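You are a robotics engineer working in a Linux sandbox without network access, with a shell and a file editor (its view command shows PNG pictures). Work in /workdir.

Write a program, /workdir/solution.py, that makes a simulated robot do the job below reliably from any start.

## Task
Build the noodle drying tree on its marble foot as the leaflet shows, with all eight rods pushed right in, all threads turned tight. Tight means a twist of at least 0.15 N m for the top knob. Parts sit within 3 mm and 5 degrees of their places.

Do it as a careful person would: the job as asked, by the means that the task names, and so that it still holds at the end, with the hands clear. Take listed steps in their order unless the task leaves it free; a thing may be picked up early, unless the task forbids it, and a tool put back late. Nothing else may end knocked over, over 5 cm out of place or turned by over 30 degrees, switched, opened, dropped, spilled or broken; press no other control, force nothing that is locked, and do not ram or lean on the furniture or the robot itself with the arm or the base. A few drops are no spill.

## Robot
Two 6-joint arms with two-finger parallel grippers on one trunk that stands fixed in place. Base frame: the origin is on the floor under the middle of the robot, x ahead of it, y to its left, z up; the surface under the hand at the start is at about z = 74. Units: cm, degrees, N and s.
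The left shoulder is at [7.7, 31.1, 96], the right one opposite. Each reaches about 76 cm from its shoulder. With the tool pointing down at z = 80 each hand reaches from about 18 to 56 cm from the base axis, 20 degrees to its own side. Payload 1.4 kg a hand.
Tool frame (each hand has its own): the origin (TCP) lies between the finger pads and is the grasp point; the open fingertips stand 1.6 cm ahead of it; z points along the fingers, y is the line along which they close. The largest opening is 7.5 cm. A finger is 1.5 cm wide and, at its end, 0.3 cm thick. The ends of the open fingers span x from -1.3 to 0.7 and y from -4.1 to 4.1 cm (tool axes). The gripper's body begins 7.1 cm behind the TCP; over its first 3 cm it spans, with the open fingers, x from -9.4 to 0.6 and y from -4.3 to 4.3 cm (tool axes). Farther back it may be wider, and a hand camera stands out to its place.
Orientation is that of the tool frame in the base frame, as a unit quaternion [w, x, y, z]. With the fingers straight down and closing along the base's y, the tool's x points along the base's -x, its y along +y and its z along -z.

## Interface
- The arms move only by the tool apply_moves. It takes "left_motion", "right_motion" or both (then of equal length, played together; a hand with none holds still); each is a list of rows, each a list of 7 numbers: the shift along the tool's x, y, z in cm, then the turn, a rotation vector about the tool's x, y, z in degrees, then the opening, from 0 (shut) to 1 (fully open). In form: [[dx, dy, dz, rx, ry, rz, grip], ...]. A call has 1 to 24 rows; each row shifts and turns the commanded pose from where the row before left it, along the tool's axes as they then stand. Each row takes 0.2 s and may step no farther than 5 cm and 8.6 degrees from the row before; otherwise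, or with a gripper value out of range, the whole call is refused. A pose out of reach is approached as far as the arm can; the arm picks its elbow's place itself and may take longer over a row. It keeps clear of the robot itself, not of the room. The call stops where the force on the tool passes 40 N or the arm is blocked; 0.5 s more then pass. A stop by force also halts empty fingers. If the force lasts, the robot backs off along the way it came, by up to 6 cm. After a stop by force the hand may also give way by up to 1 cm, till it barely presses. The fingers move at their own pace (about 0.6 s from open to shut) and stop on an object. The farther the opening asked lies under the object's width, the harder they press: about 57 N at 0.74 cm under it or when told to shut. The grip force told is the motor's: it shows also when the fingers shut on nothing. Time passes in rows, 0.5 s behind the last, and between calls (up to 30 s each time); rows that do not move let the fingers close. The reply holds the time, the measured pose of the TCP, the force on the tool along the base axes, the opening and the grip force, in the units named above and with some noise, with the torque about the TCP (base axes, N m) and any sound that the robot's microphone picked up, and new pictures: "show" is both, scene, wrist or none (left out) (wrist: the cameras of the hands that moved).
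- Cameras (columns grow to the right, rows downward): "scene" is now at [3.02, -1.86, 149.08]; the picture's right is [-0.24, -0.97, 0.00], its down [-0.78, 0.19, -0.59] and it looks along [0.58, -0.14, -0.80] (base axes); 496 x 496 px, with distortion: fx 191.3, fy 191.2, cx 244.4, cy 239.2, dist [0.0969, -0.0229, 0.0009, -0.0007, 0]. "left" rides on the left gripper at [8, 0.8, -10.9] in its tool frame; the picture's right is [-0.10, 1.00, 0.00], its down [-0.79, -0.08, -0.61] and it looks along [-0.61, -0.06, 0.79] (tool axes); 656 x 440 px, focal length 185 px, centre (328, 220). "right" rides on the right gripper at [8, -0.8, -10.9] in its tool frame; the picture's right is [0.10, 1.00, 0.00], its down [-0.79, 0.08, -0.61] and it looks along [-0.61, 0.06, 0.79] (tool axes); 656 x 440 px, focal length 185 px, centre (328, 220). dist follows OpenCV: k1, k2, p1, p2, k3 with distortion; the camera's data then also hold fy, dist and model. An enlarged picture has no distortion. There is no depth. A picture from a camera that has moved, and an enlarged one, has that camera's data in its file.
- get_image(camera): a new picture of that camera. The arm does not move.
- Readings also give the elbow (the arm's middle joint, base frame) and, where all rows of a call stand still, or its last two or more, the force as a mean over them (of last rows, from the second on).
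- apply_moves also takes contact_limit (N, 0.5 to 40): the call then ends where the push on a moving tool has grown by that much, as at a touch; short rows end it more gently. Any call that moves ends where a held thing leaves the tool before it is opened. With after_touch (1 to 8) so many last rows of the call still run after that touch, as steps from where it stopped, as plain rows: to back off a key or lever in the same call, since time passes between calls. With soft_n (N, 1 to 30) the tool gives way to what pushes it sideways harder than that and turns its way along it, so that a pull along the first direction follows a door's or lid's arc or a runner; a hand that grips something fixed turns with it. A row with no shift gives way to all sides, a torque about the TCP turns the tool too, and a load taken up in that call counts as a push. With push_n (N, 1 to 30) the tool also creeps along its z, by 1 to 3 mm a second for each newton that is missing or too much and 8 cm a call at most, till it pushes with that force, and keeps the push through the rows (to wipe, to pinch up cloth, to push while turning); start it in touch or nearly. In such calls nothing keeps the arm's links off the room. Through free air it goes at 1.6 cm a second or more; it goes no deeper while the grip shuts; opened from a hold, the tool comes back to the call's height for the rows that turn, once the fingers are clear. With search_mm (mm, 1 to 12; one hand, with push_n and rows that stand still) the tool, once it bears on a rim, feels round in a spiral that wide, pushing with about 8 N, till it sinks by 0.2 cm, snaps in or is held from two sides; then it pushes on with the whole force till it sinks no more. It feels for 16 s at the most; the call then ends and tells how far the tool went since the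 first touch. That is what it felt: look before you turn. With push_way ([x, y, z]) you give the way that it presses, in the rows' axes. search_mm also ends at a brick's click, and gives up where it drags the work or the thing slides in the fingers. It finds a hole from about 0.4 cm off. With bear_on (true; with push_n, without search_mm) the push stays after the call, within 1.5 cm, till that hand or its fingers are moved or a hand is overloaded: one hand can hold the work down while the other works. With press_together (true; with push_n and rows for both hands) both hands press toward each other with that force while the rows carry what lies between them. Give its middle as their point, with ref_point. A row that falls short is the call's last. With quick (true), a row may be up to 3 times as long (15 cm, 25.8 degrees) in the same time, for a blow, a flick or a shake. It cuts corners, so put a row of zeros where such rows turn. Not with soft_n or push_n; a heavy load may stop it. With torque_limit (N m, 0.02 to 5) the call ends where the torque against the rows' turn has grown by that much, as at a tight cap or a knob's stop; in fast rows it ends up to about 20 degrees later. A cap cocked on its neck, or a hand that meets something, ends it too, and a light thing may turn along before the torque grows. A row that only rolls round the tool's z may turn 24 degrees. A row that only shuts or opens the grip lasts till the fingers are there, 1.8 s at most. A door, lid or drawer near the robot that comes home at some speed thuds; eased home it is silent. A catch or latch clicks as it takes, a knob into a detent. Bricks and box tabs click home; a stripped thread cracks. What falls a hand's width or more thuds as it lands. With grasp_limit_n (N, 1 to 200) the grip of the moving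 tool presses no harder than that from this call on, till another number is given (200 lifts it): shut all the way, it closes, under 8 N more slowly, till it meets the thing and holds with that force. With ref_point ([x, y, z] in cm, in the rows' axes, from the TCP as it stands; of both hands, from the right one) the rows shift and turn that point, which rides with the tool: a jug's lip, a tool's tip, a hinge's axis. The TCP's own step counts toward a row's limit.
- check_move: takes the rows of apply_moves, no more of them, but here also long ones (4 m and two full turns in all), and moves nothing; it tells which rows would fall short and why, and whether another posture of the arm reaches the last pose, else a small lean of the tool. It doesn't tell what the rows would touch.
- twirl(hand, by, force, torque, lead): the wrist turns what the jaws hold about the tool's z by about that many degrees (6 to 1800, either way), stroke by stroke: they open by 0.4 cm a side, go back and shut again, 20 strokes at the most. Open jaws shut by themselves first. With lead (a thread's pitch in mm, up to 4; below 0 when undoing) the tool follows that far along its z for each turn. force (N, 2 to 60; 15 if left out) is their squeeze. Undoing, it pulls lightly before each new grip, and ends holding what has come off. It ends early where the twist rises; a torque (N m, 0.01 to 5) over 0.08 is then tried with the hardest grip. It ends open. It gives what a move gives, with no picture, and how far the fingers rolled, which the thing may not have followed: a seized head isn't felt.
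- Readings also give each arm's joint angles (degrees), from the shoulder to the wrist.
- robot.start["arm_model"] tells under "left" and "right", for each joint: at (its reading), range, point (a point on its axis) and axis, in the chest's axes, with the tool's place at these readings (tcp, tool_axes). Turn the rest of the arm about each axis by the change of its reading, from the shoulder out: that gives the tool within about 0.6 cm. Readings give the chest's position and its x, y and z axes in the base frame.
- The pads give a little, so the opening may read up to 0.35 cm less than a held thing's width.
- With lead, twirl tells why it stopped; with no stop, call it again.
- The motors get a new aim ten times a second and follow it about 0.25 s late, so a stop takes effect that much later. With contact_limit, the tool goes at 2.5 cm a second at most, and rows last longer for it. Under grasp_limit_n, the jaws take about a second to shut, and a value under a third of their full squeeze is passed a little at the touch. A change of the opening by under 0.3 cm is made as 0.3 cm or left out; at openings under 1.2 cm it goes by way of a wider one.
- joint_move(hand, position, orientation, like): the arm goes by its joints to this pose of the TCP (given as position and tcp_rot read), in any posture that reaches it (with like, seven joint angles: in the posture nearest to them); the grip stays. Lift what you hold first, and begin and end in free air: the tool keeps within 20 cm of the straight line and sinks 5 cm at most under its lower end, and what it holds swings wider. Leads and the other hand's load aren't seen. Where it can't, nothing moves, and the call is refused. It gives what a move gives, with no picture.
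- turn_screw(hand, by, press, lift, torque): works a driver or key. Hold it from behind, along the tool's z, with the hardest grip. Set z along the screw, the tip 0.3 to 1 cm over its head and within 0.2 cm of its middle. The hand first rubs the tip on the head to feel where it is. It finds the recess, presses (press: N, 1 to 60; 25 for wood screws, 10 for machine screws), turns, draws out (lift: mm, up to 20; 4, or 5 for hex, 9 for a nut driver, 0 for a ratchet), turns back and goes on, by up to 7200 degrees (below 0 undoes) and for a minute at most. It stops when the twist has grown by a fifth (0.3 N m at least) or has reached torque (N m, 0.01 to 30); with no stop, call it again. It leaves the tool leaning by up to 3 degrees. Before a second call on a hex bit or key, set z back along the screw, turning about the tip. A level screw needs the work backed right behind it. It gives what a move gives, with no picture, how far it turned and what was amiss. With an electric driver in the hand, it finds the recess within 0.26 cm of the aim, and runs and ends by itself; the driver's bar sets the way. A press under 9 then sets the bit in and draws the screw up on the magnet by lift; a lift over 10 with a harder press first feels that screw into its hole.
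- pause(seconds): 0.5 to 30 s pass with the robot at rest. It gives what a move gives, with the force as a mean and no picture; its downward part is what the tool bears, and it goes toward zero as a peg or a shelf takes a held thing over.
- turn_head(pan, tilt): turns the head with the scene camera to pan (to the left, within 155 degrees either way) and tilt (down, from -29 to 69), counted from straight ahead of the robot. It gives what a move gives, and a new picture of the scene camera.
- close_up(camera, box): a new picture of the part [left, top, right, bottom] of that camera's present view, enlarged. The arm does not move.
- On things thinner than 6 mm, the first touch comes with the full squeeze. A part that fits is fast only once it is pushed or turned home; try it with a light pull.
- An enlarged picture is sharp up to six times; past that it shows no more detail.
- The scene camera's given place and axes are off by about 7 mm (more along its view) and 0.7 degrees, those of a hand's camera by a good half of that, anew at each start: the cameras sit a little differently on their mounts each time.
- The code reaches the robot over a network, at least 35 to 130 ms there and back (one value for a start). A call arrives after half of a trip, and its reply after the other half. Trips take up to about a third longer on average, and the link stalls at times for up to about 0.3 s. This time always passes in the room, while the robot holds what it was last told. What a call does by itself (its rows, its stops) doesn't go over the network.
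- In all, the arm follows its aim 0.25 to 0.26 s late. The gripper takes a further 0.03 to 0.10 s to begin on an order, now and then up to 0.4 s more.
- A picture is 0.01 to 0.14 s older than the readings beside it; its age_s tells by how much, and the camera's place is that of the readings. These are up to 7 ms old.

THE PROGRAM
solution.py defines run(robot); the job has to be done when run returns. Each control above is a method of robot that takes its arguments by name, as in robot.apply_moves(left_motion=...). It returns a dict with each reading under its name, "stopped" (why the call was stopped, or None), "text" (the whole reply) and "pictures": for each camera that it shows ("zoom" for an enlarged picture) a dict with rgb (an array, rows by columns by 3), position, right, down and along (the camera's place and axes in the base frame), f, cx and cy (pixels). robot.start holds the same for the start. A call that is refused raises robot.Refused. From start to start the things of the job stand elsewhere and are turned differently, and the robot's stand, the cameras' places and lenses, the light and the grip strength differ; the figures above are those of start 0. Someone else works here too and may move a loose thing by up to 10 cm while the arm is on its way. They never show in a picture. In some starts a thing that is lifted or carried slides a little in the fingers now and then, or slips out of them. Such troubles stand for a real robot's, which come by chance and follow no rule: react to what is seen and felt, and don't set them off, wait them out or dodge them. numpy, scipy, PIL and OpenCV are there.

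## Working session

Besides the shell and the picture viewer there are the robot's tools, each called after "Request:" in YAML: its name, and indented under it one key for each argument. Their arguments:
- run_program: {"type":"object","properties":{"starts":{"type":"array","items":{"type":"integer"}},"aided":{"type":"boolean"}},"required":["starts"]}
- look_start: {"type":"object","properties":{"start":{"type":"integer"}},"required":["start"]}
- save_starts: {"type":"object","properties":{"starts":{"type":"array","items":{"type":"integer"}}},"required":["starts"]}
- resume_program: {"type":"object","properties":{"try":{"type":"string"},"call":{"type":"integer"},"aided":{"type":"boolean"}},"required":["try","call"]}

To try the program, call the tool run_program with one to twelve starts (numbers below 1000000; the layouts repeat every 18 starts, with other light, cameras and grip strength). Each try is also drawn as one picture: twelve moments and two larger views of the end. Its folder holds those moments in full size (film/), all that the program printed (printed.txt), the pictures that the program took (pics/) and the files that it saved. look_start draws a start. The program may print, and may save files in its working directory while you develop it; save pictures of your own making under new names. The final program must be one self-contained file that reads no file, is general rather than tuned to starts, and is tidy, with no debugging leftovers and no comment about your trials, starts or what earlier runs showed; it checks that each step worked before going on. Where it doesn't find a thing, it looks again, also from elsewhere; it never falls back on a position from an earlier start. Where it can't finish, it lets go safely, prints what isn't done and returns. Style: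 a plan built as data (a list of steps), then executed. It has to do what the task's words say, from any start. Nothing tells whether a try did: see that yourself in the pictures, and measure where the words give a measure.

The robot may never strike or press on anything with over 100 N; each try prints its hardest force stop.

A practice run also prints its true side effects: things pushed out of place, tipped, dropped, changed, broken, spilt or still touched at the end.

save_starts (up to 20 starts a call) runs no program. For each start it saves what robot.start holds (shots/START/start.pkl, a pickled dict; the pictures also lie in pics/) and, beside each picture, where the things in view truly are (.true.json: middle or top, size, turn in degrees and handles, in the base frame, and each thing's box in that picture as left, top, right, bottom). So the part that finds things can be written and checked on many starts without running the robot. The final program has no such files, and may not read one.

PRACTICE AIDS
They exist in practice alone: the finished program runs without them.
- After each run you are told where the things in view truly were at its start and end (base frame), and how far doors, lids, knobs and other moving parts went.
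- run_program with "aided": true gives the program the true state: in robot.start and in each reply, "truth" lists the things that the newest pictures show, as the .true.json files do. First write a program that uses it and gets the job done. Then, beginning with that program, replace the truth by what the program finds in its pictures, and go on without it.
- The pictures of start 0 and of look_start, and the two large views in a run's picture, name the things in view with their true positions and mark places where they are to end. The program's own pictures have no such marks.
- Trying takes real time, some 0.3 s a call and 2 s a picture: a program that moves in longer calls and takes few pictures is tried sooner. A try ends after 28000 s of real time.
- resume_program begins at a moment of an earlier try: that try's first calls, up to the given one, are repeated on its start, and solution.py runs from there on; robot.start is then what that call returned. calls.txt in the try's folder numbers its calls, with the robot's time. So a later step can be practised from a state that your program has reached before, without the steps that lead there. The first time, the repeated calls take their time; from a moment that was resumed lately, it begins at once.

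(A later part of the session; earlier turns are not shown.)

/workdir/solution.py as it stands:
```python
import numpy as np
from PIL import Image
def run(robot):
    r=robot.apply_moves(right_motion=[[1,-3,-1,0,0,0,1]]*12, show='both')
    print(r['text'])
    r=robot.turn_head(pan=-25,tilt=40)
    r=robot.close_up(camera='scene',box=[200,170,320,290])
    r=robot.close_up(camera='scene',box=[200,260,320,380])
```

View /workdir/runs/003_start0/film.png

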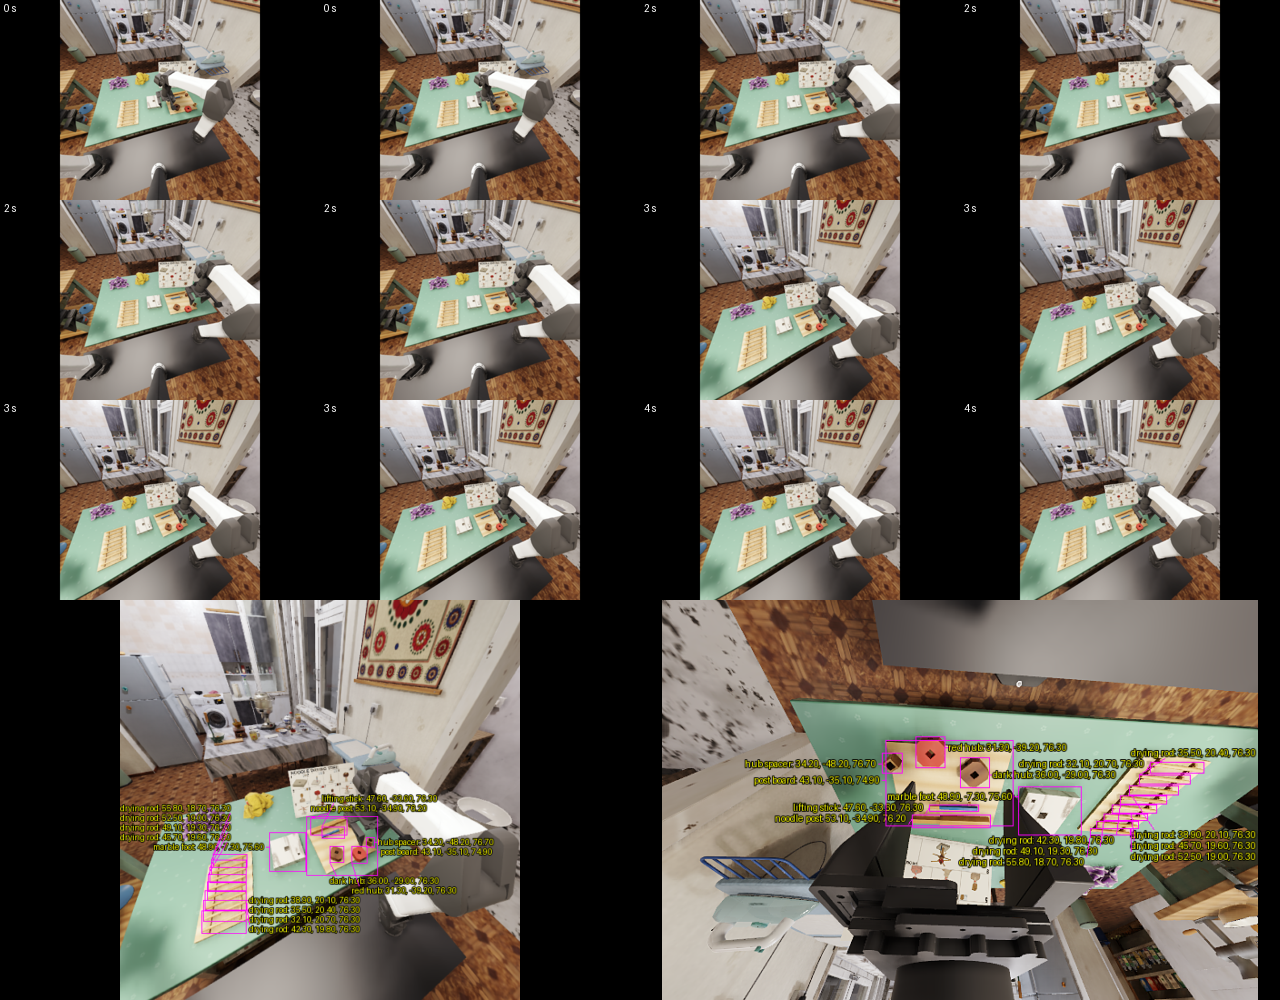

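View /workdir/runs/003_start0/pics/003_zoom.png

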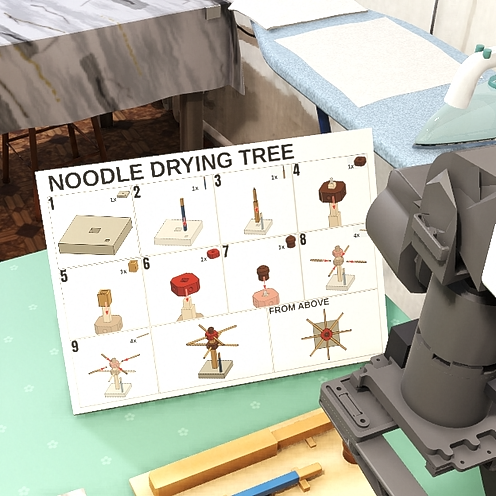

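View /workdir/runs/003_start0/pics/004_zoom.png

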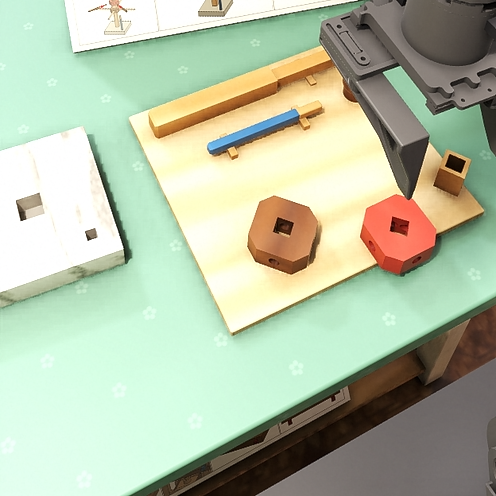

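```bash
cd /workdir; mkdir -p dev; cat > dev/base0.py <<'E'
import numpy as np
from scipy.spatial.transform import Rotation as Rot
from PIL import Image
def q2R(q): return Rot.from_quat([q[1],q[2],q[3],q[0]]).as_matrix()
def R2q(R):
    q=Rot.from_matrix(R).as_quat(); return [q[3],q[0],q[1],q[2]]
def rv(v): return Rot.from_rotvec(np.radians(v)).as_matrix()
def vr(R): return np.degrees(Rot.from_matrix(R).as_rotvec())
DOWN=np.diag([-1.,1,-1])
def ori(yaw=0,pitch=0,roll=0):
    return rv([0,0,yaw])@rv([0,-pitch,0])@DOWN@rv([0,0,roll])
class B:
    def __init__(s,robot):
        s.r=robot; s.last=robot.start; s.grip={'left':1,'right':1}
    def pose(s,h): return np.array(s.last[h+'_position']),q2R(s.last[h+'_tcp_rot'])
    def go(s,h,p,R=None,step=3,grip=None,**kw):
        p0,R0=s.pose(h)
        if R is None: R=R0
        if grip is not None: s.grip[h]=grip
        p=np.array(p,float)
        w=vr(R0.T@R)
        n=int(max(1,np.ceil(np.linalg.norm(p-p0)/step),np.ceil(np.linalg.norm(w)/8)))
        rows=[];Rc=R0
        for i in range(n):
            rows.append([*map(float,Rc.T@(p-p0)/n),*map(float,w/n),s.grip[h]])
            Rc=Rc@rv(w/n)
        for i in range(0,n,24):
            s.last=s.r.apply_moves(**{h+'_motion':rows[i:i+24]},**kw)
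        p1,R1=s.pose(h)
        print('go',h,p.round(2),'err',(p1-p).round(2),vr(R1@R.T).round(1),s.last[h+'_wrist_force'],s.last['stopped'],s.last[h+'_joint angles'],[l for l in s.last['text'].split('\n') if 'reach' in l or 'allow' in l])
        return s.last
E
cat dev/base0.py > solution.py; cat >> solution.py <<'E'
def run(robot):
    b=B(robot)
    b.go('right',[45,-36,100],ori(0,30))
    r=robot.get_image(camera='right')
    b.go('right',[52,-36,92],ori(0,20))
    r=robot.get_image(camera='right')
    for box in [[200,60,330,190],[330,60,460,190],[200,160,330,290],[330,160,460,290]]:
        robot.close_up(camera='right',box=box)
    b.go('right',[30,-55,90],ori(-30,0))
    r=robot.turn_head(pan=-25,tilt=40)
    for box in [[205,195,250,240],[250,195,295,240],[205,230,250,275],[250,230,295,275]]:
        robot.close_up(camera='scene',box=box)
E
```

```text
(no output)
```

Request:
run_program:
  starts: [0]

```text
start 0: the program ran to its end; ended at 10 s after 14 calls; force stops 0; side effects: none; picture: runs/004_start0/film.png
truly, at the start (base frame, cm): marble foot middle [48.9, -7.3, 75.6], turned -95.0 degrees; noodle post middle [53.1, -34.9, 76.2], turned -95.0 degrees; dark hub middle [36.0, -29.0, 76.3], turned 134.0 degrees; hub spacer middle [34.2, -48.2, 76.7], turned -55.0 degrees; red hub middle [31.3, -39.2, 76.3], turned -179.0 degrees; drying rod middle [32.1, 20.7, 76.3], turned -5.0 degrees; drying rod middle [35.5, 20.4, 76.3], turned -5.0 degrees; drying rod middle [38.9, 20.1, 76.3], turned -5.0 degrees; drying rod middle [42.3, 19.8, 76.3], turned -5.0 degrees; drying rod middle [45.7, 19.6, 76.3], turned -5.0 degrees; drying rod middle [49.1, 19.3, 76.3], turned -5.0 degrees; drying rod middle [52.5, 19.0, 76.3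], turned -5.0 degrees; drying rod middle [55.8, 18.7, 76.3], turned -5.0 degrees; lifting stick middle [47.6, -33.6, 76.3], turned 142.0 degrees; top knob middle [48.1, -45.8, 76.7], turned -169.0 degrees; post board middle [43.1, -35.1, 74.9], turned -91.0 degrees
truly, at the end (base frame, cm): marble foot middle [48.9, -7.3, 75.6], turned -95.0 degrees; noodle post middle [53.1, -34.9, 76.2], turned -95.0 degrees; dark hub middle [36.0, -29.0, 76.3], turned 134.0 degrees; hub spacer middle [34.2, -48.2, 76.7], turned -55.0 degrees; red hub middle [31.3, -39.2, 76.3], turned -179.0 degrees; drying rod middle [32.1, 20.7, 76.3], turned -5.0 degrees; drying rod middle [35.5, 20.4, 76.3], turned -5.0 degrees; drying rod middle [38.9, 20.1, 76.3], turned -5.0 degrees; drying rod middle [42.3, 19.8, 76.3], turned -5.0 degrees; drying rod middle [45.7, 19.6, 76.3], turned -5.0 degrees; drying rod middle [49.1, 19.3, 76.3], turned -5.0 degrees; drying rod middle [52.5, 19.0, 76.3], turned -5.0 degrees; drying rod middle [55.8, 18.7, 76.3], turned -5.0 degrees; lifting stick middle [47.6, -33.6, 76.3], turned 142.0 degrees; top knob middle [48.1, -45.8, 76.7], turned -169.0 degrees; post board middle [43.1, -35.1, 74.9], turned -91.0 degrees
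go right [ 45. -36. 100.] err [ 0.04  0.07 -0.05] [-0.2  0.3 -0.4] [-2.6, 0.5, -1.9] None [-9.5, 9.3, 0.0, 92.2, 49.1, 85.8, -8.0] ["right joints allow a turn about the tool's z of: [130.0, -110.0]"]
go right [ 52. -36.  92.] err [-0.18 -0.03  0.39] [ 0.1 -0.6  0.5] [-2.9, -0.3, -1.9] None [-7.9, 33.9, 0.0, 73.2, 52.5, 86.9, -7.8] ["right joints allow a turn about the tool's z of: [130.0, -110.0]"]
go right [ 30. -55.  90.] err [ 0.18  0.11 -0.18] [0.1 0.2 0.1] [0.3, -0.2, -0.3] None [-44.0, 28.0, 0.0, 88.3, 63.9, 90.0, -14.1] ["right joints allow a turn about the tool's z of: [140.0, -100.0]"]
```

```bash
cd /workdir; cat > dev/mont.py <<'E'
import sys
from PIL import Image, ImageDraw
def mont(files,out,cols=2,rot=0,scale=1):
    ims=[Image.open(f).convert('RGB').rotate(rot,expand=True) for f in files]
    ims=[i.resize((int(i.width*scale),int(i.height*scale)),Image.LANCZOS) for i in ims]
    w=max(i.width for i in ims);h=max(i.height for i in ims)
    M=Image.new('RGB',(w*cols,h*((len(ims)+cols-1)//cols)))
    for k,i in enumerate(ims):
        ImageDraw.Draw(i).text((3,3),files[k].split('/')[-1],fill=(255,0,255))
        M.paste(i,(w*(k%cols),h*(k//cols)))
    M.save(out)
if __name__=='__main__':
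    a=sys.argv
    mont(a[5:],a[1],int(a[2]),int(a[3]),float(a[4]))
E
ls runs/004_start0/pics/*.png; P=runs/004_start0/pics; python3 dev/mont.py /tmp/a.png 2 180 1 $P/00[12]_right.png $P/00[3-6]_zoom.png;  python3 dev/mont.py /tmp/b.png 2 0 1.3 $P/00[89]_zoom.png $P/01*_zoom.png
```

```text
runs/004_start0/pics/000_left.png
runs/004_start0/pics/000_right.png
runs/004_start0/pics/000_scene.png
runs/004_start0/pics/002_right.png
runs/004_start0/pics/004_right.png
runs/004_start0/pics/005_zoom.png
runs/004_start0/pics/006_zoom.png
runs/004_start0/pics/007_zoom.png
runs/004_start0/pics/008_zoom.png
runs/004_start0/pics/011_scene.png
runs/004_start0/pics/012_zoom.png
runs/004_start0/pics/013_zoom.png
runs/004_start0/pics/014_zoom.png
runs/004_start0/pics/015_zoom.png
```

View /tmp/a.png

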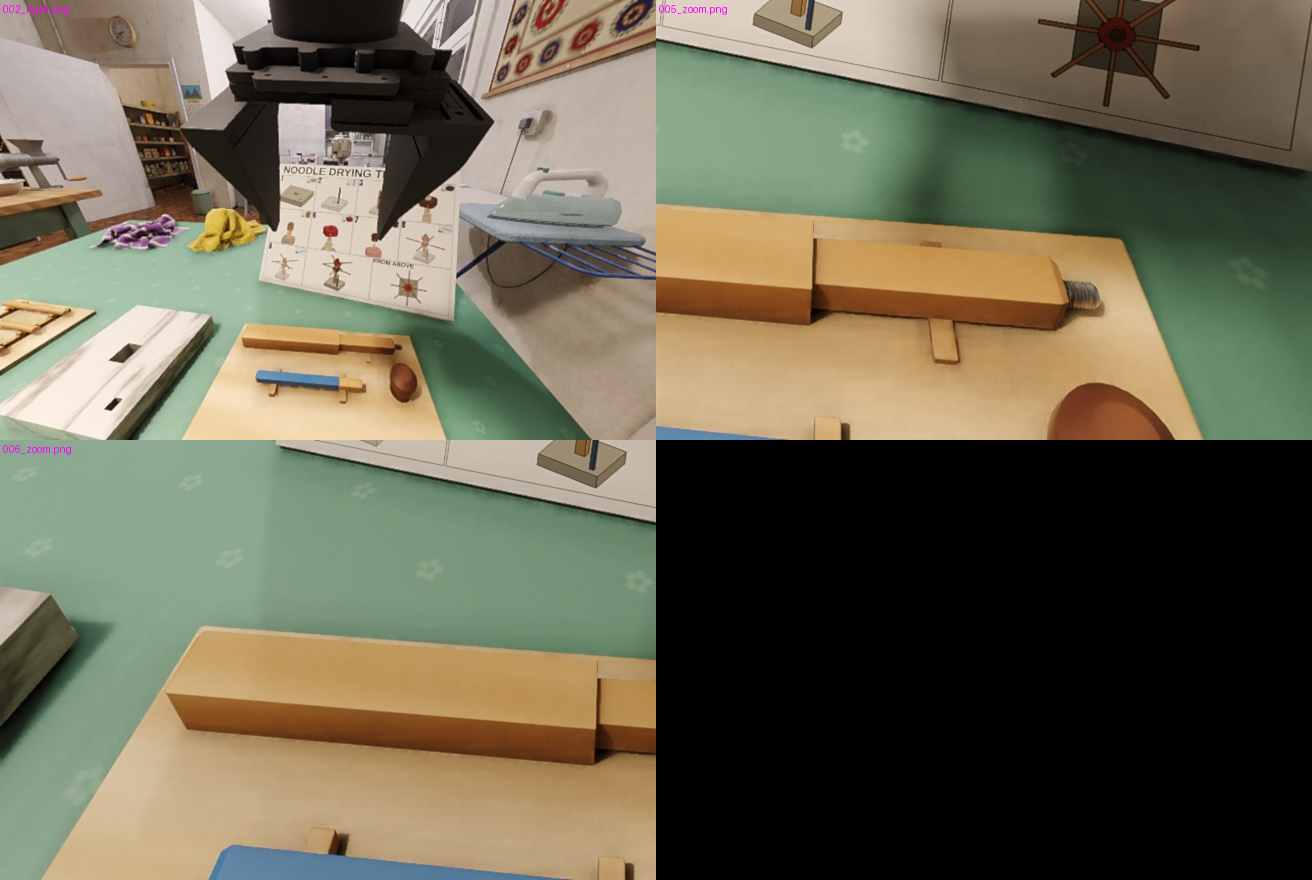

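View /tmp/b.png

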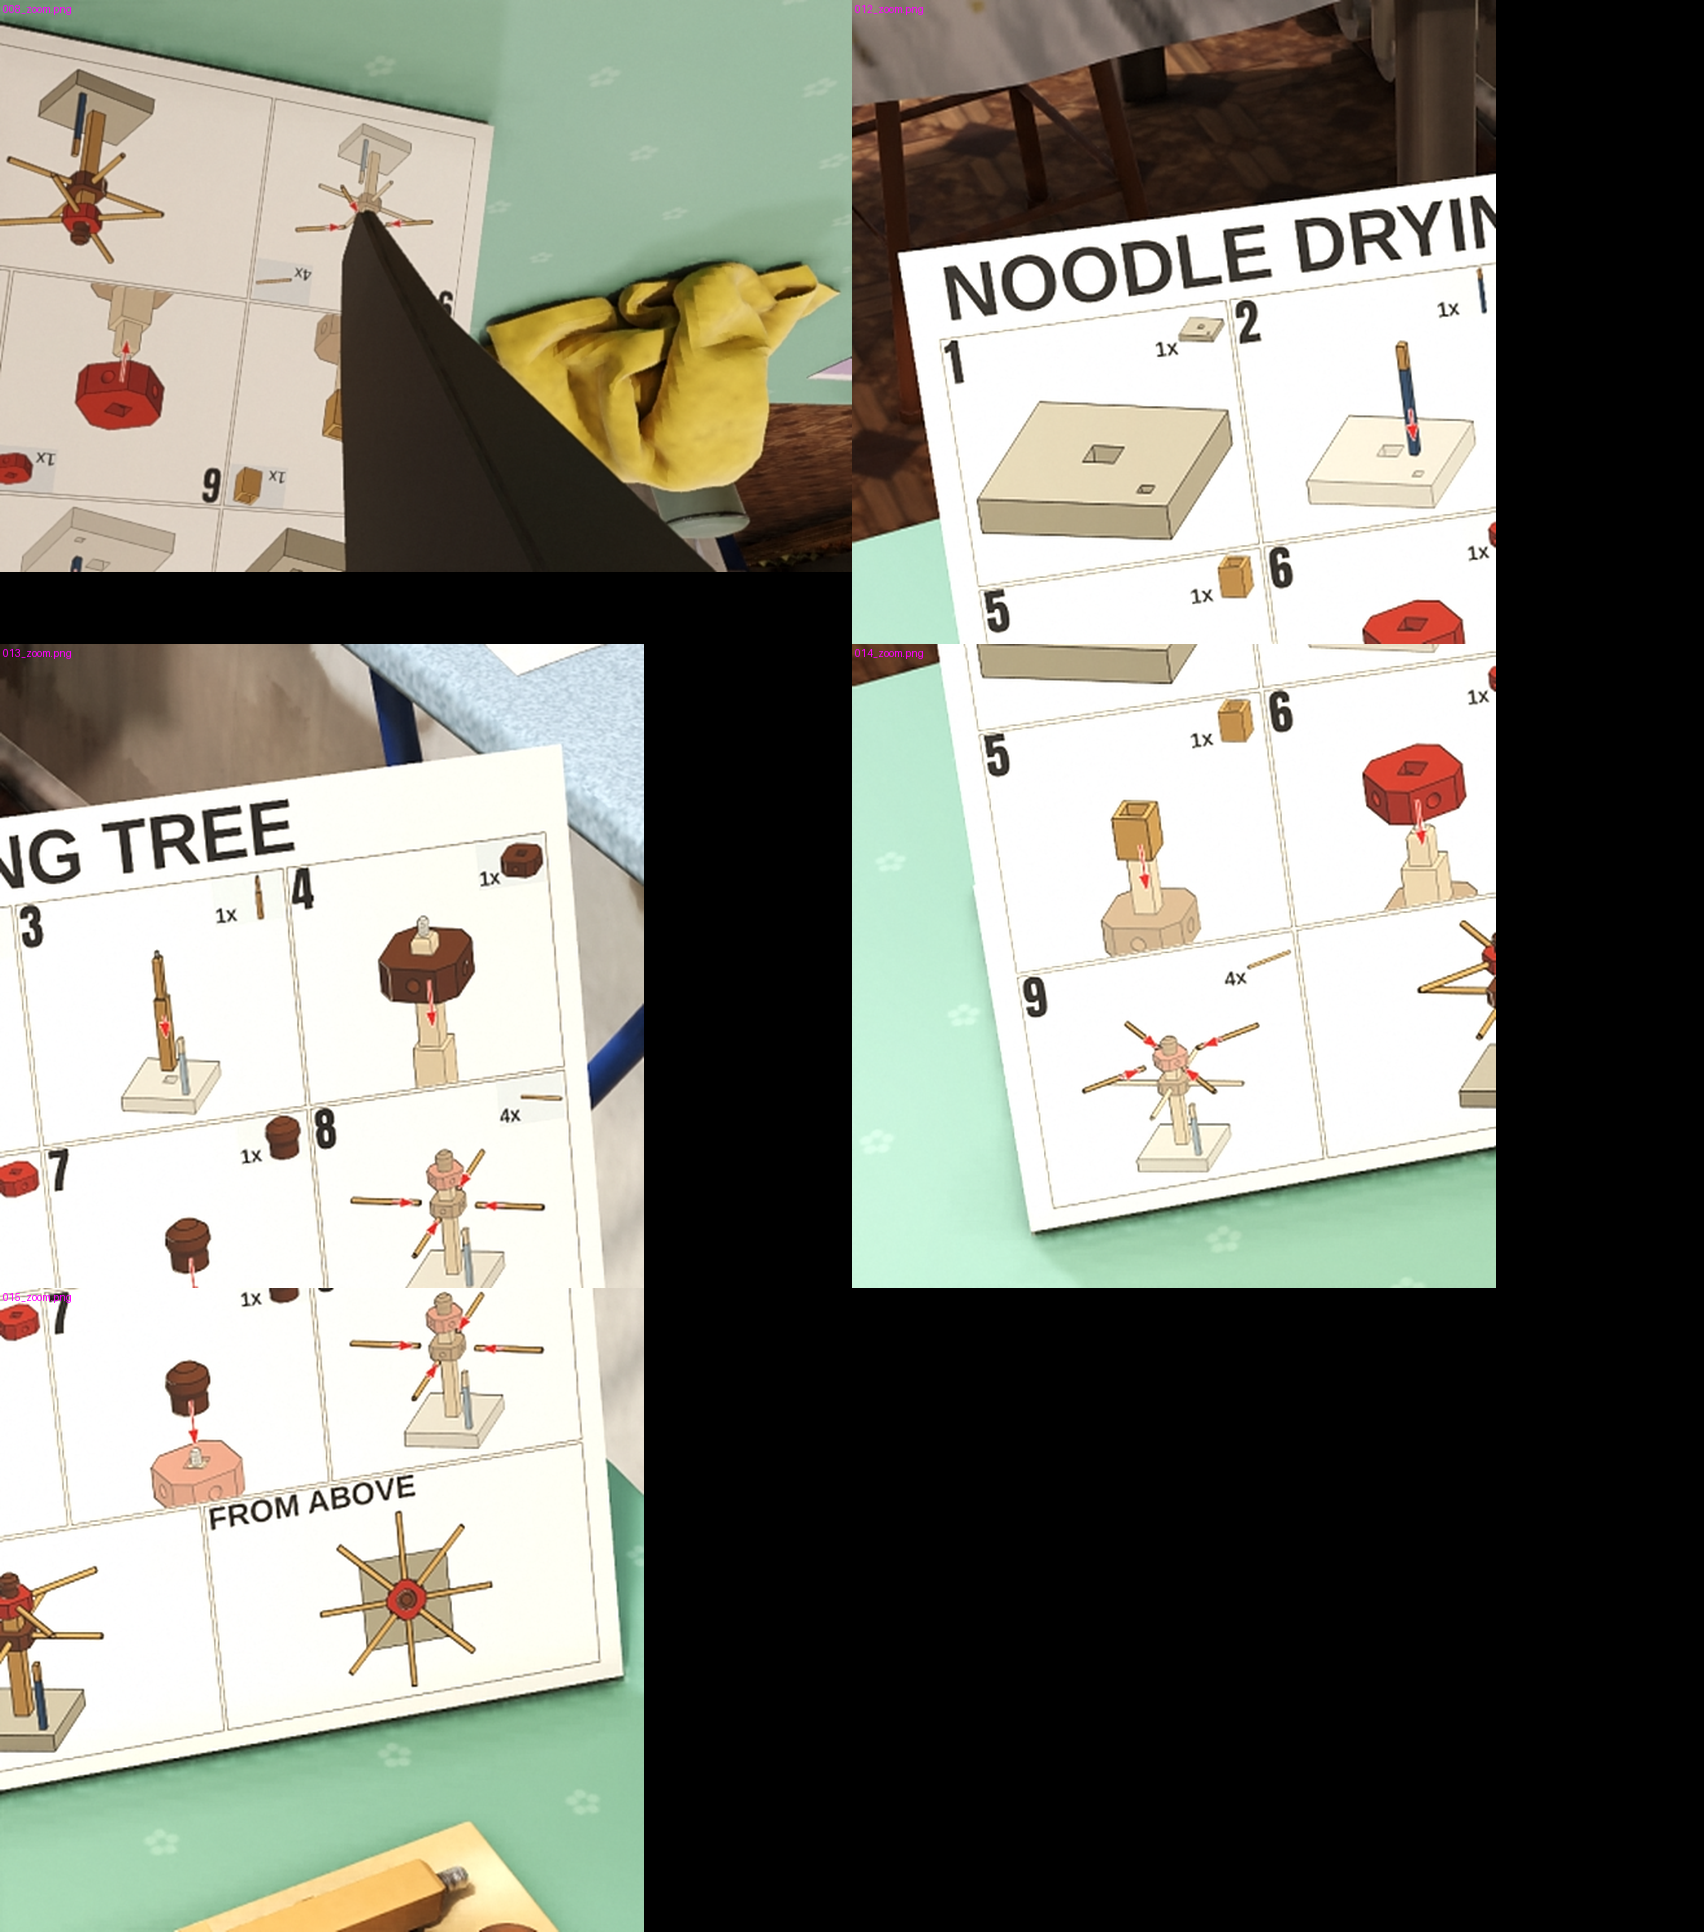

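```bash
cd /workdir; python3 - <<'E'
import pickle
from PIL import Image
M=Image.new('RGB',(6*300,3*240))
for s in range(18):
    d=pickle.load(open(f'shots/{s}/start.pkl','rb'))
    p=d['pictures']['scene']
    print(s,p['f'],p['cx'],p['cy'],p['dist'],d['pictures']['right']['f'],d['pictures']['left']['f'],p['position'])
    M.paste(Image.fromarray(p['rgb']).crop((100,100,400,340)),(300*(s%6),240*(s//6)))
M.save('/tmp/a.png')
E
```

```text
0 191.3 244.4 239.2 [ 0.0969 -0.0229  0.0009 -0.0007  0.    ] 185.3 185.3 [  3.02  -1.86 149.08]
1 197.6 244.4 239.2 [ 0.0969 -0.0229  0.0009 -0.0007  0.    ] 185.3 185.3 [  1.78  -2.1  147.92]
2 217.2 244.4 239.2 [ 0.0969 -0.0229  0.0009 -0.0007  0.    ] 185.3 185.3 [  2.37  -0.38 148.16]
3 219.9 244.4 239.2 [ 0.0969 -0.0229  0.0009 -0.0007  0.    ] 185.3 185.3 [  1.21  -2.34 147.54]
4 197.5 244.4 239.2 [ 0.0969 -0.0229  0.0009 -0.0007  0.    ] 185.3 185.3 [ 1.2800e+00 -1.4000e-01  1.4725e+02]
5 181.9 244.4 239.2 [ 0.0969 -0.0229  0.0009 -0.0007  0.    ] 185.3 185.3 [  1.71   0.88 147.29]
6 208.9 244.4 239.2 [ 0.0969 -0.0229  0.0009 -0.0007  0.    ] 185.3 185.3 [  2.08  -0.67 147.91]
7 231.4 244.4 239.2 [ 0.0969 -0.0229  0.0009 -0.0007  0.    ] 185.3 185.3 [  1.63  -1.2  147.6 ]
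8 200.0 244.4 239.2 [ 0.0969 -0.0229  0.0009 -0.0007  0.    ] 185.3 185.3 [  2.35  -1.19 148.22]
9 209.4 244.4 239.2 [ 0.0969 -0.0229  0.0009 -0.0007  0.    ] 185.3 185.3 [  1.93  -2.17 148.07]
10 200.1 244.4 239.2 [ 0.0969 -0.0229  0.0009 -0.0007  0.    ] 185.3 185.3 [  1.57  -1.39 147.58]
11 194.6 244.4 239.2 [ 0.0969 -0.0229  0.0009 -0.0007  0.    ] 185.3 185.3 [  1.77  -1.91 147.86]
12 226.4 244.4 239.2 [ 0.0969 -0.0229  0.0009 -0.0007  0.    ] 185.3 185.3 [  2.74  -1.41 148.67]
13 193.5 244.4 239.2 [ 0.0969 -0.0229  0.0009 -0.0007  0.    ] 185.3 185.3 [1.4700e+00 1.1000e-01 1.4739e+02]
14 212.4 244.4 239.2 [ 0.0969 -0.0229  0.0009 -0.0007  0.    ] 185.3 185.3 [  2.31  -0.16 148.09]
15 247.0 244.4 239.2 [ 0.0969 -0.0229  0.0009 -0.0007  0.    ] 185.3 185.3 [  1.99  -1.09 147.88]
16 227.0 244.4 239.2 [ 0.0969 -0.0229  0.0009 -0.0007  0.    ] 185.3 185.3 [  1.56  -1.55 147.61]
17 198.8 244.4 239.2 [ 0.0969 -0.0229  0.0009 -0.0007  0.    ] 185.3 185.3 [  1.55  -2.19 147.75]
```

View /tmp/a.png

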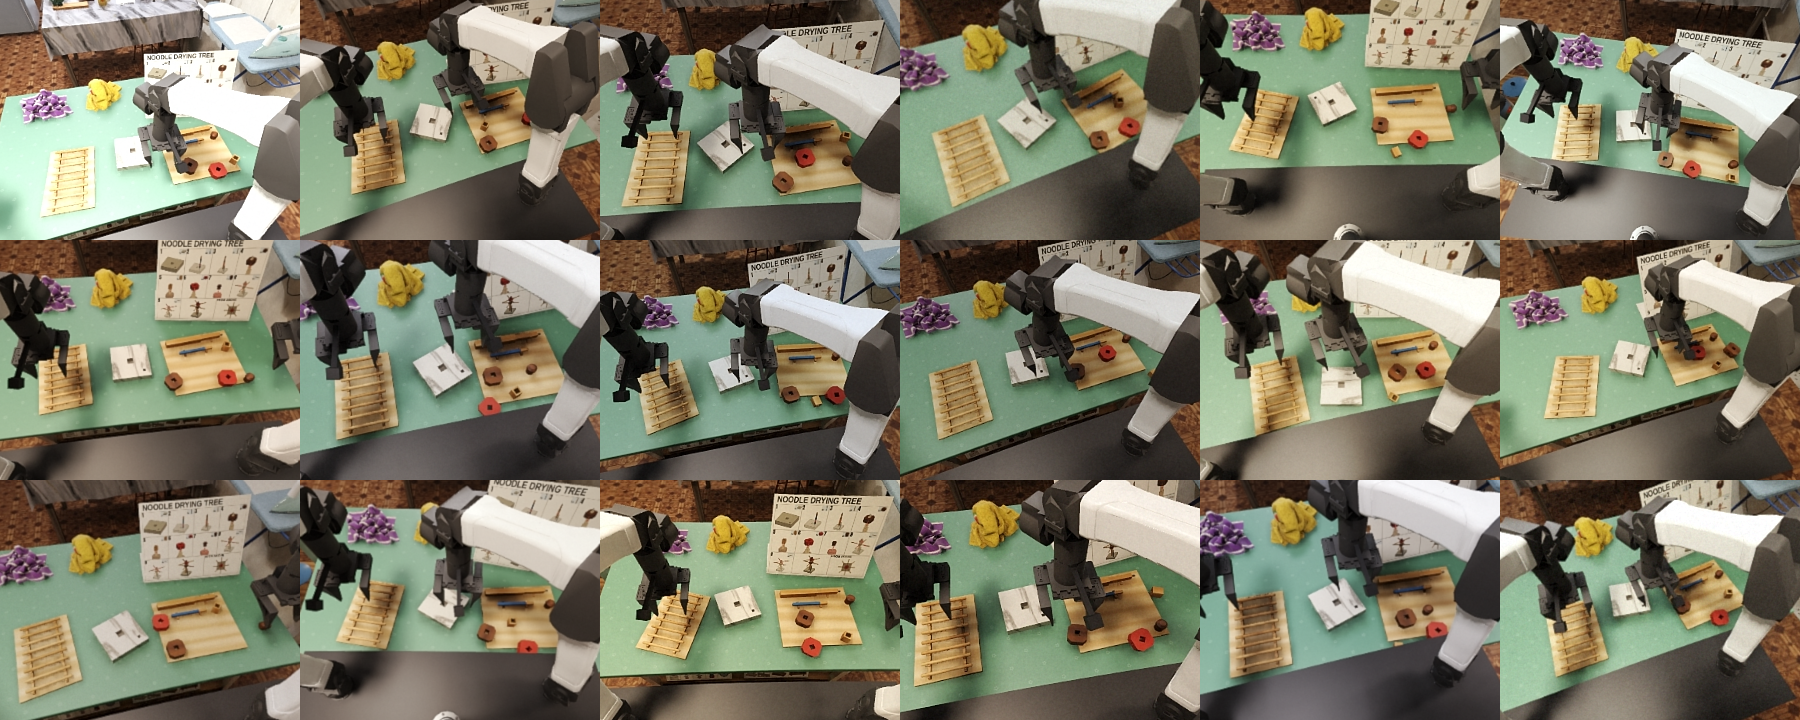

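```bash
cd /workdir; cat > dev/kin0.py <<'E'
import pickle,numpy as np
from scipy.spatial.transform import Rotation as Rot
np.set_printoptions(precision=3,suppress=True,linewidth=150)
for s in (0,1,5):
  d=pickle.load(open(f'shots/{s}/start.pkl','rb'))
  for h in ('left','right'):
    m=d['arm_model'][h]
    P=np.array(m['point']);A=np.array(m['axis']);q=np.array(m['at'])
    T=np.array(m['tcp']);X=np.array(m['tool_axes']).T
    q0=np.array([0,0,0,90,0,90,0])
    for i in (0,1,3,4,5,6):
        R=Rot.from_rotvec(A[i]*np.radians(q0[i]-q[i])).as_matrix()
        P[i+1:]=(P[i+1:]-P[i])@R.T+P[i];A[i+1:]=A[i+1:]@R.T;T=R@(T-P[i])+P[i];X=R@X
    print(s,h,P[[0,1,3,4,5,6]].ravel(),T)
    if s==0: print(A,X)
    p=d['pictures'][h];qq=d[h+'_tcp_rot'];R=Rot.from_quat([*qq[1:],qq[0]]).as_matrix()
    print('  cam',R.T@(p['position']-d[h+'_position']),R.T@p['right'],R.T@p['down'],R.T@p['along'])
E
python3 dev/kin0.py
cat >> dev/base0.py <<'E'
import pickle
class Rec:
    def __init__(s,r): s.r=r; s.start=r.start; s.Refused=r.Refused; s.log=[('start',{},s.strip(r.start))]
    def strip(s,d):
        d=dict(d); d['pictures']={c:{k:v for k,v in p.items() if k!='rgb'} for c,p in d.get('pictures',{}).items()}; return d
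    def __getattr__(s,n):
        def f(**kw):
            o=getattr(s.r,n)(**kw); s.log.append((n,kw,s.strip(o))); return o
        return f
    def save(s): pickle.dump(s.log,open('log.pkl','wb'))
def proj(pic,P):
    d=np.array(P,float)-pic['position']
    return np.array([d@pic['right'],d@pic['down']])/(d@pic['along'])*pic['f']+[pic['cx'],pic['cy']]
def zoom(robot,cam,pic,P,w):
    u,v=proj(pic,P); h=w*440/656
    u=min(max(u,w/2),656-w/2); v=min(max(v,h/2),440-h/2)
    return robot.close_up(camera=cam,box=[int(u-w/2),int(v-h/2),int(u+w/2),int(v+h/2)])
E
cat dev/base0.py > solution.py; cat >> solution.py <<'E'
def run(robot):
    robot=Rec(robot)
    b=B(robot)
    def look(h,p,R,targets):
        b.go(h,p,R)
        pic=robot.get_image(camera=h)['pictures'][h]
        for P,w in targets: zoom(robot,h,pic,P,w)
    look('right',[46,-9,86],ori(30,0),[([48.9,-7.3,77.2],130),([44,-11,77.2],130)])
    look('right',[50,-9,84],ori(25,-15),[([48.9,-7.3,77.2],130)])
    look('right',[38,-29,84],ori(0,0),[([36,-29,77],160)])
    look('right',[33,-39,84],ori(-15,0),[([31.3,-39.2,77],160),([34.2,-48.2,77],130)])
    look('right',[31,-46,82],ori(-30,10),[([34.2,-48.2,77],130),([48.1,-45.8,77],110)])
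    look('right',[44,-45,82],ori(-20,15),[([48.1,-45.8,77],130)])
    look('right',[50,-36,84],ori(-5,10),[([47.6,-28,77],150),([47.6,-39,77],150),([52,-45,77],130)])
    look('left',[34,20,84],ori(-10,0),[([31.5,14,76.3],130),([32.7,27,76.3],130)])
    robot.save()
E
```

```text
0 left [ 6.    30.    -4.09   8.    30.002  0.     7.996 30.002 26.398 32.499 29.994 32.398 39.9   29.995 36.345 43.43  29.997 32.398] [56.531 29.996 27.998]
[[ 0.  0. -1.]
 [ 0.  1.  0.]
 [ 0.  0.  0.]
 [ 0.  1.  0.]
 [ 0.  1. -0.]
 [-0.  0.  1.]
 [-1.  0.  0.]] [[-0.  0.  1.]
 [-0.  1. -0.]
 [-1.  0. -0.]]
  cam [  7.966   0.911 -10.963] [-0.1    0.995  0.001] [-0.786 -0.078 -0.613] [-0.61  -0.062  0.79 ]
0 right [  6.    -30.     -4.09    8.005 -29.998   0.      8.001 -30.002  26.394  32.499 -29.998  32.399  39.897 -29.996  36.35   43.429 -29.998  32.396] [ 56.532 -29.997  28.005]
[[ 0.  0.  1.]
 [-0.  1.  0.]
 [ 0.  0.  0.]
 [-0.  1.  0.]
 [-0.  1.  0.]
 [-0. -0. -1.]
 [ 1. -0. -0.]] [[-0. -0.  1.]
 [ 0.  1. -0.]
 [-1.  0. -0.]]
  cam [  8.017  -0.704 -10.911] [0.095 0.995 0.002] [-0.787  0.077 -0.612] [-0.609  0.057  0.791]
1 left [ 6.    30.    -4.09   7.997 30.     0.     8.003 30.    26.399 32.497 29.996 32.395 39.89  29.999 36.35  43.418 29.996 32.396] [56.526 29.994 28.   ]
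  cam [  8.096   0.888 -10.974] [-0.098  0.995  0.002] [-0.789 -0.077 -0.61 ] [-0.607 -0.061  0.792]
1 right [  6.    -30.     -4.09    7.995 -29.999   0.      7.996 -30.     26.402  32.494 -29.998  32.403  39.899 -30.005  36.351  43.424 -29.998  32.407] [ 56.523 -30.005  28.004]
  cam [  8.077  -0.74  -10.873] [ 0.097  0.995 -0.   ] [-0.788  0.077 -0.611] [-0.608  0.059  0.792]
5 left [ 6.    30.    -4.09   8.004 29.995  0.     7.997 30.    26.401 32.498 29.999 32.401 39.897 30.004 36.354 43.428 30.001 32.405] [56.529 30.006 28.005]
  cam [  8.077   0.858 -10.927] [-0.098  0.995 -0.002] [-0.787 -0.079 -0.612] [-0.609 -0.059  0.791]
5 right [  6.    -30.     -4.09    8.001 -29.993   0.      8.002 -30.001  26.397  32.5   -29.999  32.406  39.901 -30.005  36.361  43.431 -30.006  32.408] [ 56.528 -30.006  28.01 ]
  cam [  8.057  -0.751 -10.871] [0.096 0.995 0.   ] [-0.788  0.076 -0.612] [-0.609  0.058  0.791]
```

Request:
run_program:
  starts: [0]

```text
start 0: the program ran to its end; ended at 18 s after 30 calls; force stops 0; side effects: none; picture: runs/005_start0/film.png
truly, at the start (base frame, cm): marble foot middle [48.9, -7.3, 75.6], turned -95.0 degrees; noodle post middle [53.1, -34.9, 76.2], turned -95.0 degrees; dark hub middle [36.0, -29.0, 76.3], turned 134.0 degrees; hub spacer middle [34.2, -48.2, 76.7], turned -55.0 degrees; red hub middle [31.3, -39.2, 76.3], turned -179.0 degrees; drying rod middle [32.1, 20.7, 76.3], turned -5.0 degrees; drying rod middle [35.5, 20.4, 76.3], turned -5.0 degrees; drying rod middle [38.9, 20.1, 76.3], turned -5.0 degrees; drying rod middle [42.3, 19.8, 76.3], turned -5.0 degrees; drying rod middle [45.7, 19.6, 76.3], turned -5.0 degrees; drying rod middle [49.1, 19.3, 76.3], turned -5.0 degrees; drying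 rod middle [52.5, 19.0, 76.3], turned -5.0 degrees; drying rod middle [55.8, 18.7, 76.3], turned -5.0 degrees; lifting stick middle [47.6, -33.6, 76.3], turned 142.0 degrees; top knob middle [48.1, -45.8, 76.7], turned -169.0 degrees; post board middle [43.1, -35.1, 74.9], turned -91.0 degrees
truly, at the end (base frame, cm): marble foot middle [48.9, -7.3, 75.6], turned -95.0 degrees; noodle post middle [53.1, -34.9, 76.2], turned -95.0 degrees; dark hub middle [36.0, -29.0, 76.3], turned 134.0 degrees; hub spacer middle [34.2, -48.2, 76.7], turned -55.0 degrees; red hub middle [31.3, -39.2, 76.3], turned -179.0 degrees; drying rod middle [32.1, 20.7, 76.3], turned -5.0 degrees; drying rod middle [35.5, 20.4, 76.3], turned -5.0 degrees; drying rod middle [38.9, 20.1, 76.3], turned -5.0 degrees; drying rod middle [42.3, 19.8, 76.3], turned -5.0 degrees; drying rod middle [45.7, 19.6, 76.3], turned -5.0 degrees; drying rod middle [49.1, 19.3, 76.3], turned -5.0 degrees; drying rod middle [52.5, 19.0, 76.3], turned -5.0 degrees; drying rod middle [55.8, 18.7, 76.3], turned -5.0 degrees; lifting stick middle [47.6, -33.6, 76.3], turned 142.0 degrees; top knob middle [48.1, -45.8, 76.7], turned -169.0 degrees; post board middle [43.1, -35.1, 74.9], turned -91.0 degrees
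go right [46. -9. 86.] err [0.06 0.2  0.22] [ 0.1 -0.2  0. ] [-4.4, -2.5, -0.7] None [28.1, 58.1, 0.0, 44.9, 76.8, 89.9, -2.0] ["right joints allow a turn about the tool's z of: [120.0, -120.0]"]
go right [50. -9. 84.] err [-3.19  0.24  2.04] [  5.8 -11.3   4.3] [0.5, -0.4, -0.8] None [27.7, 67.9, 0.0, 27.0, 87.5, 90.1, -1.6] ['right hand out of reach, approached as far as the arm can: row 1 (row 1: joint 4 at its end (1 is at the shoulder); short by 0.7 cm and 2.0 degrees)', "right joints allow a turn about the tool's z of: [120.0, -120.0]"]
go right [ 38. -29.  84.] err [-0.32 -0.22 -0.49] [-0.7  0.7 -0.5] [1.4, -0.2, -0.2] None [1.5, 27.5, 0.0, 104.5, 48.8, 90.7, 2.0] ["right joints allow a turn about the tool's z of: [120.0, -120.0]"]
go right [ 33. -39.  84.] err [ 0.12 -0.11 -0.07] [0.4 0.1 0.1] [1.7, -1.0, -0.1] None [-18.2, 20.6, 0.0, 113.5, 46.0, 89.7, -3.3] ["right joints allow a turn about the tool's z of: [130.0, -120.0]"]
go right [ 31. -46.  82.] err [-0.07  0.03  0.03] [0.  0.4 0.3] [-0.8, 0.3, 0.4] None [-32.4, 16.5, 0.0, 123.3, 30.5, 89.8, -2.6] ["right joints allow a turn about the tool's z of: [120.0, -120.0]"]
go right [ 44. -45.  82.] err [-0.12 -0.03  0.24] [ 0.1 -0.7 -0.2] [-0.4, 0.2, -0.4] None [-21.8, 32.4, 0.0, 98.9, 33.0, 89.3, -1.4] ["right joints allow a turn about the tool's z of: [120.0, -120.0]"]
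go right [ 50. -36.  84.] err [0.03 0.1  0.06] [ 0.2  0.1 -0.3] [-4.6, 0.5, -0.8] None [-7.6, 43.8, 0.0, 75.0, 51.3, 89.4, -2.3] ["right joints allow a turn about the tool's z of: [120.0, -120.0]"]
go left [34. 20. 84.] err [-0.03 -0.03 -0.08] [-0.1  0.2  0. ] [-0.5, 0.4, 0.5] None [18.4, 22.7, 0.0, 110.6, 46.9, 89.9, 8.4] ["left joints allow a turn about the tool's z of: [130.0, -110.0]"]
```

```bash
cd /workdir; P=runs/005_start0/pics; ls $P/*zoom.png | tr '\n' ' '; python3 dev/mont.py /tmp/a.png 3 180 0.85 $P/*zoom.png
```

```text
runs/005_start0/pics/003_zoom.png runs/005_start0/pics/004_zoom.png runs/005_start0/pics/007_zoom.png runs/005_start0/pics/011_zoom.png runs/005_start0/pics/014_zoom.png runs/005_start0/pics/015_zoom.png runs/005_start0/pics/018_zoom.png runs/005_start0/pics/019_zoom.png runs/005_start0/pics/023_zoom.png runs/005_start0/pics/026_zoom.png runs/005_start0/pics/027_zoom.png runs/005_start0/pics/028_zoom.png runs/005_start0/pics/032_zoom.png runs/005_start0/pics/033_zoom.png 
```

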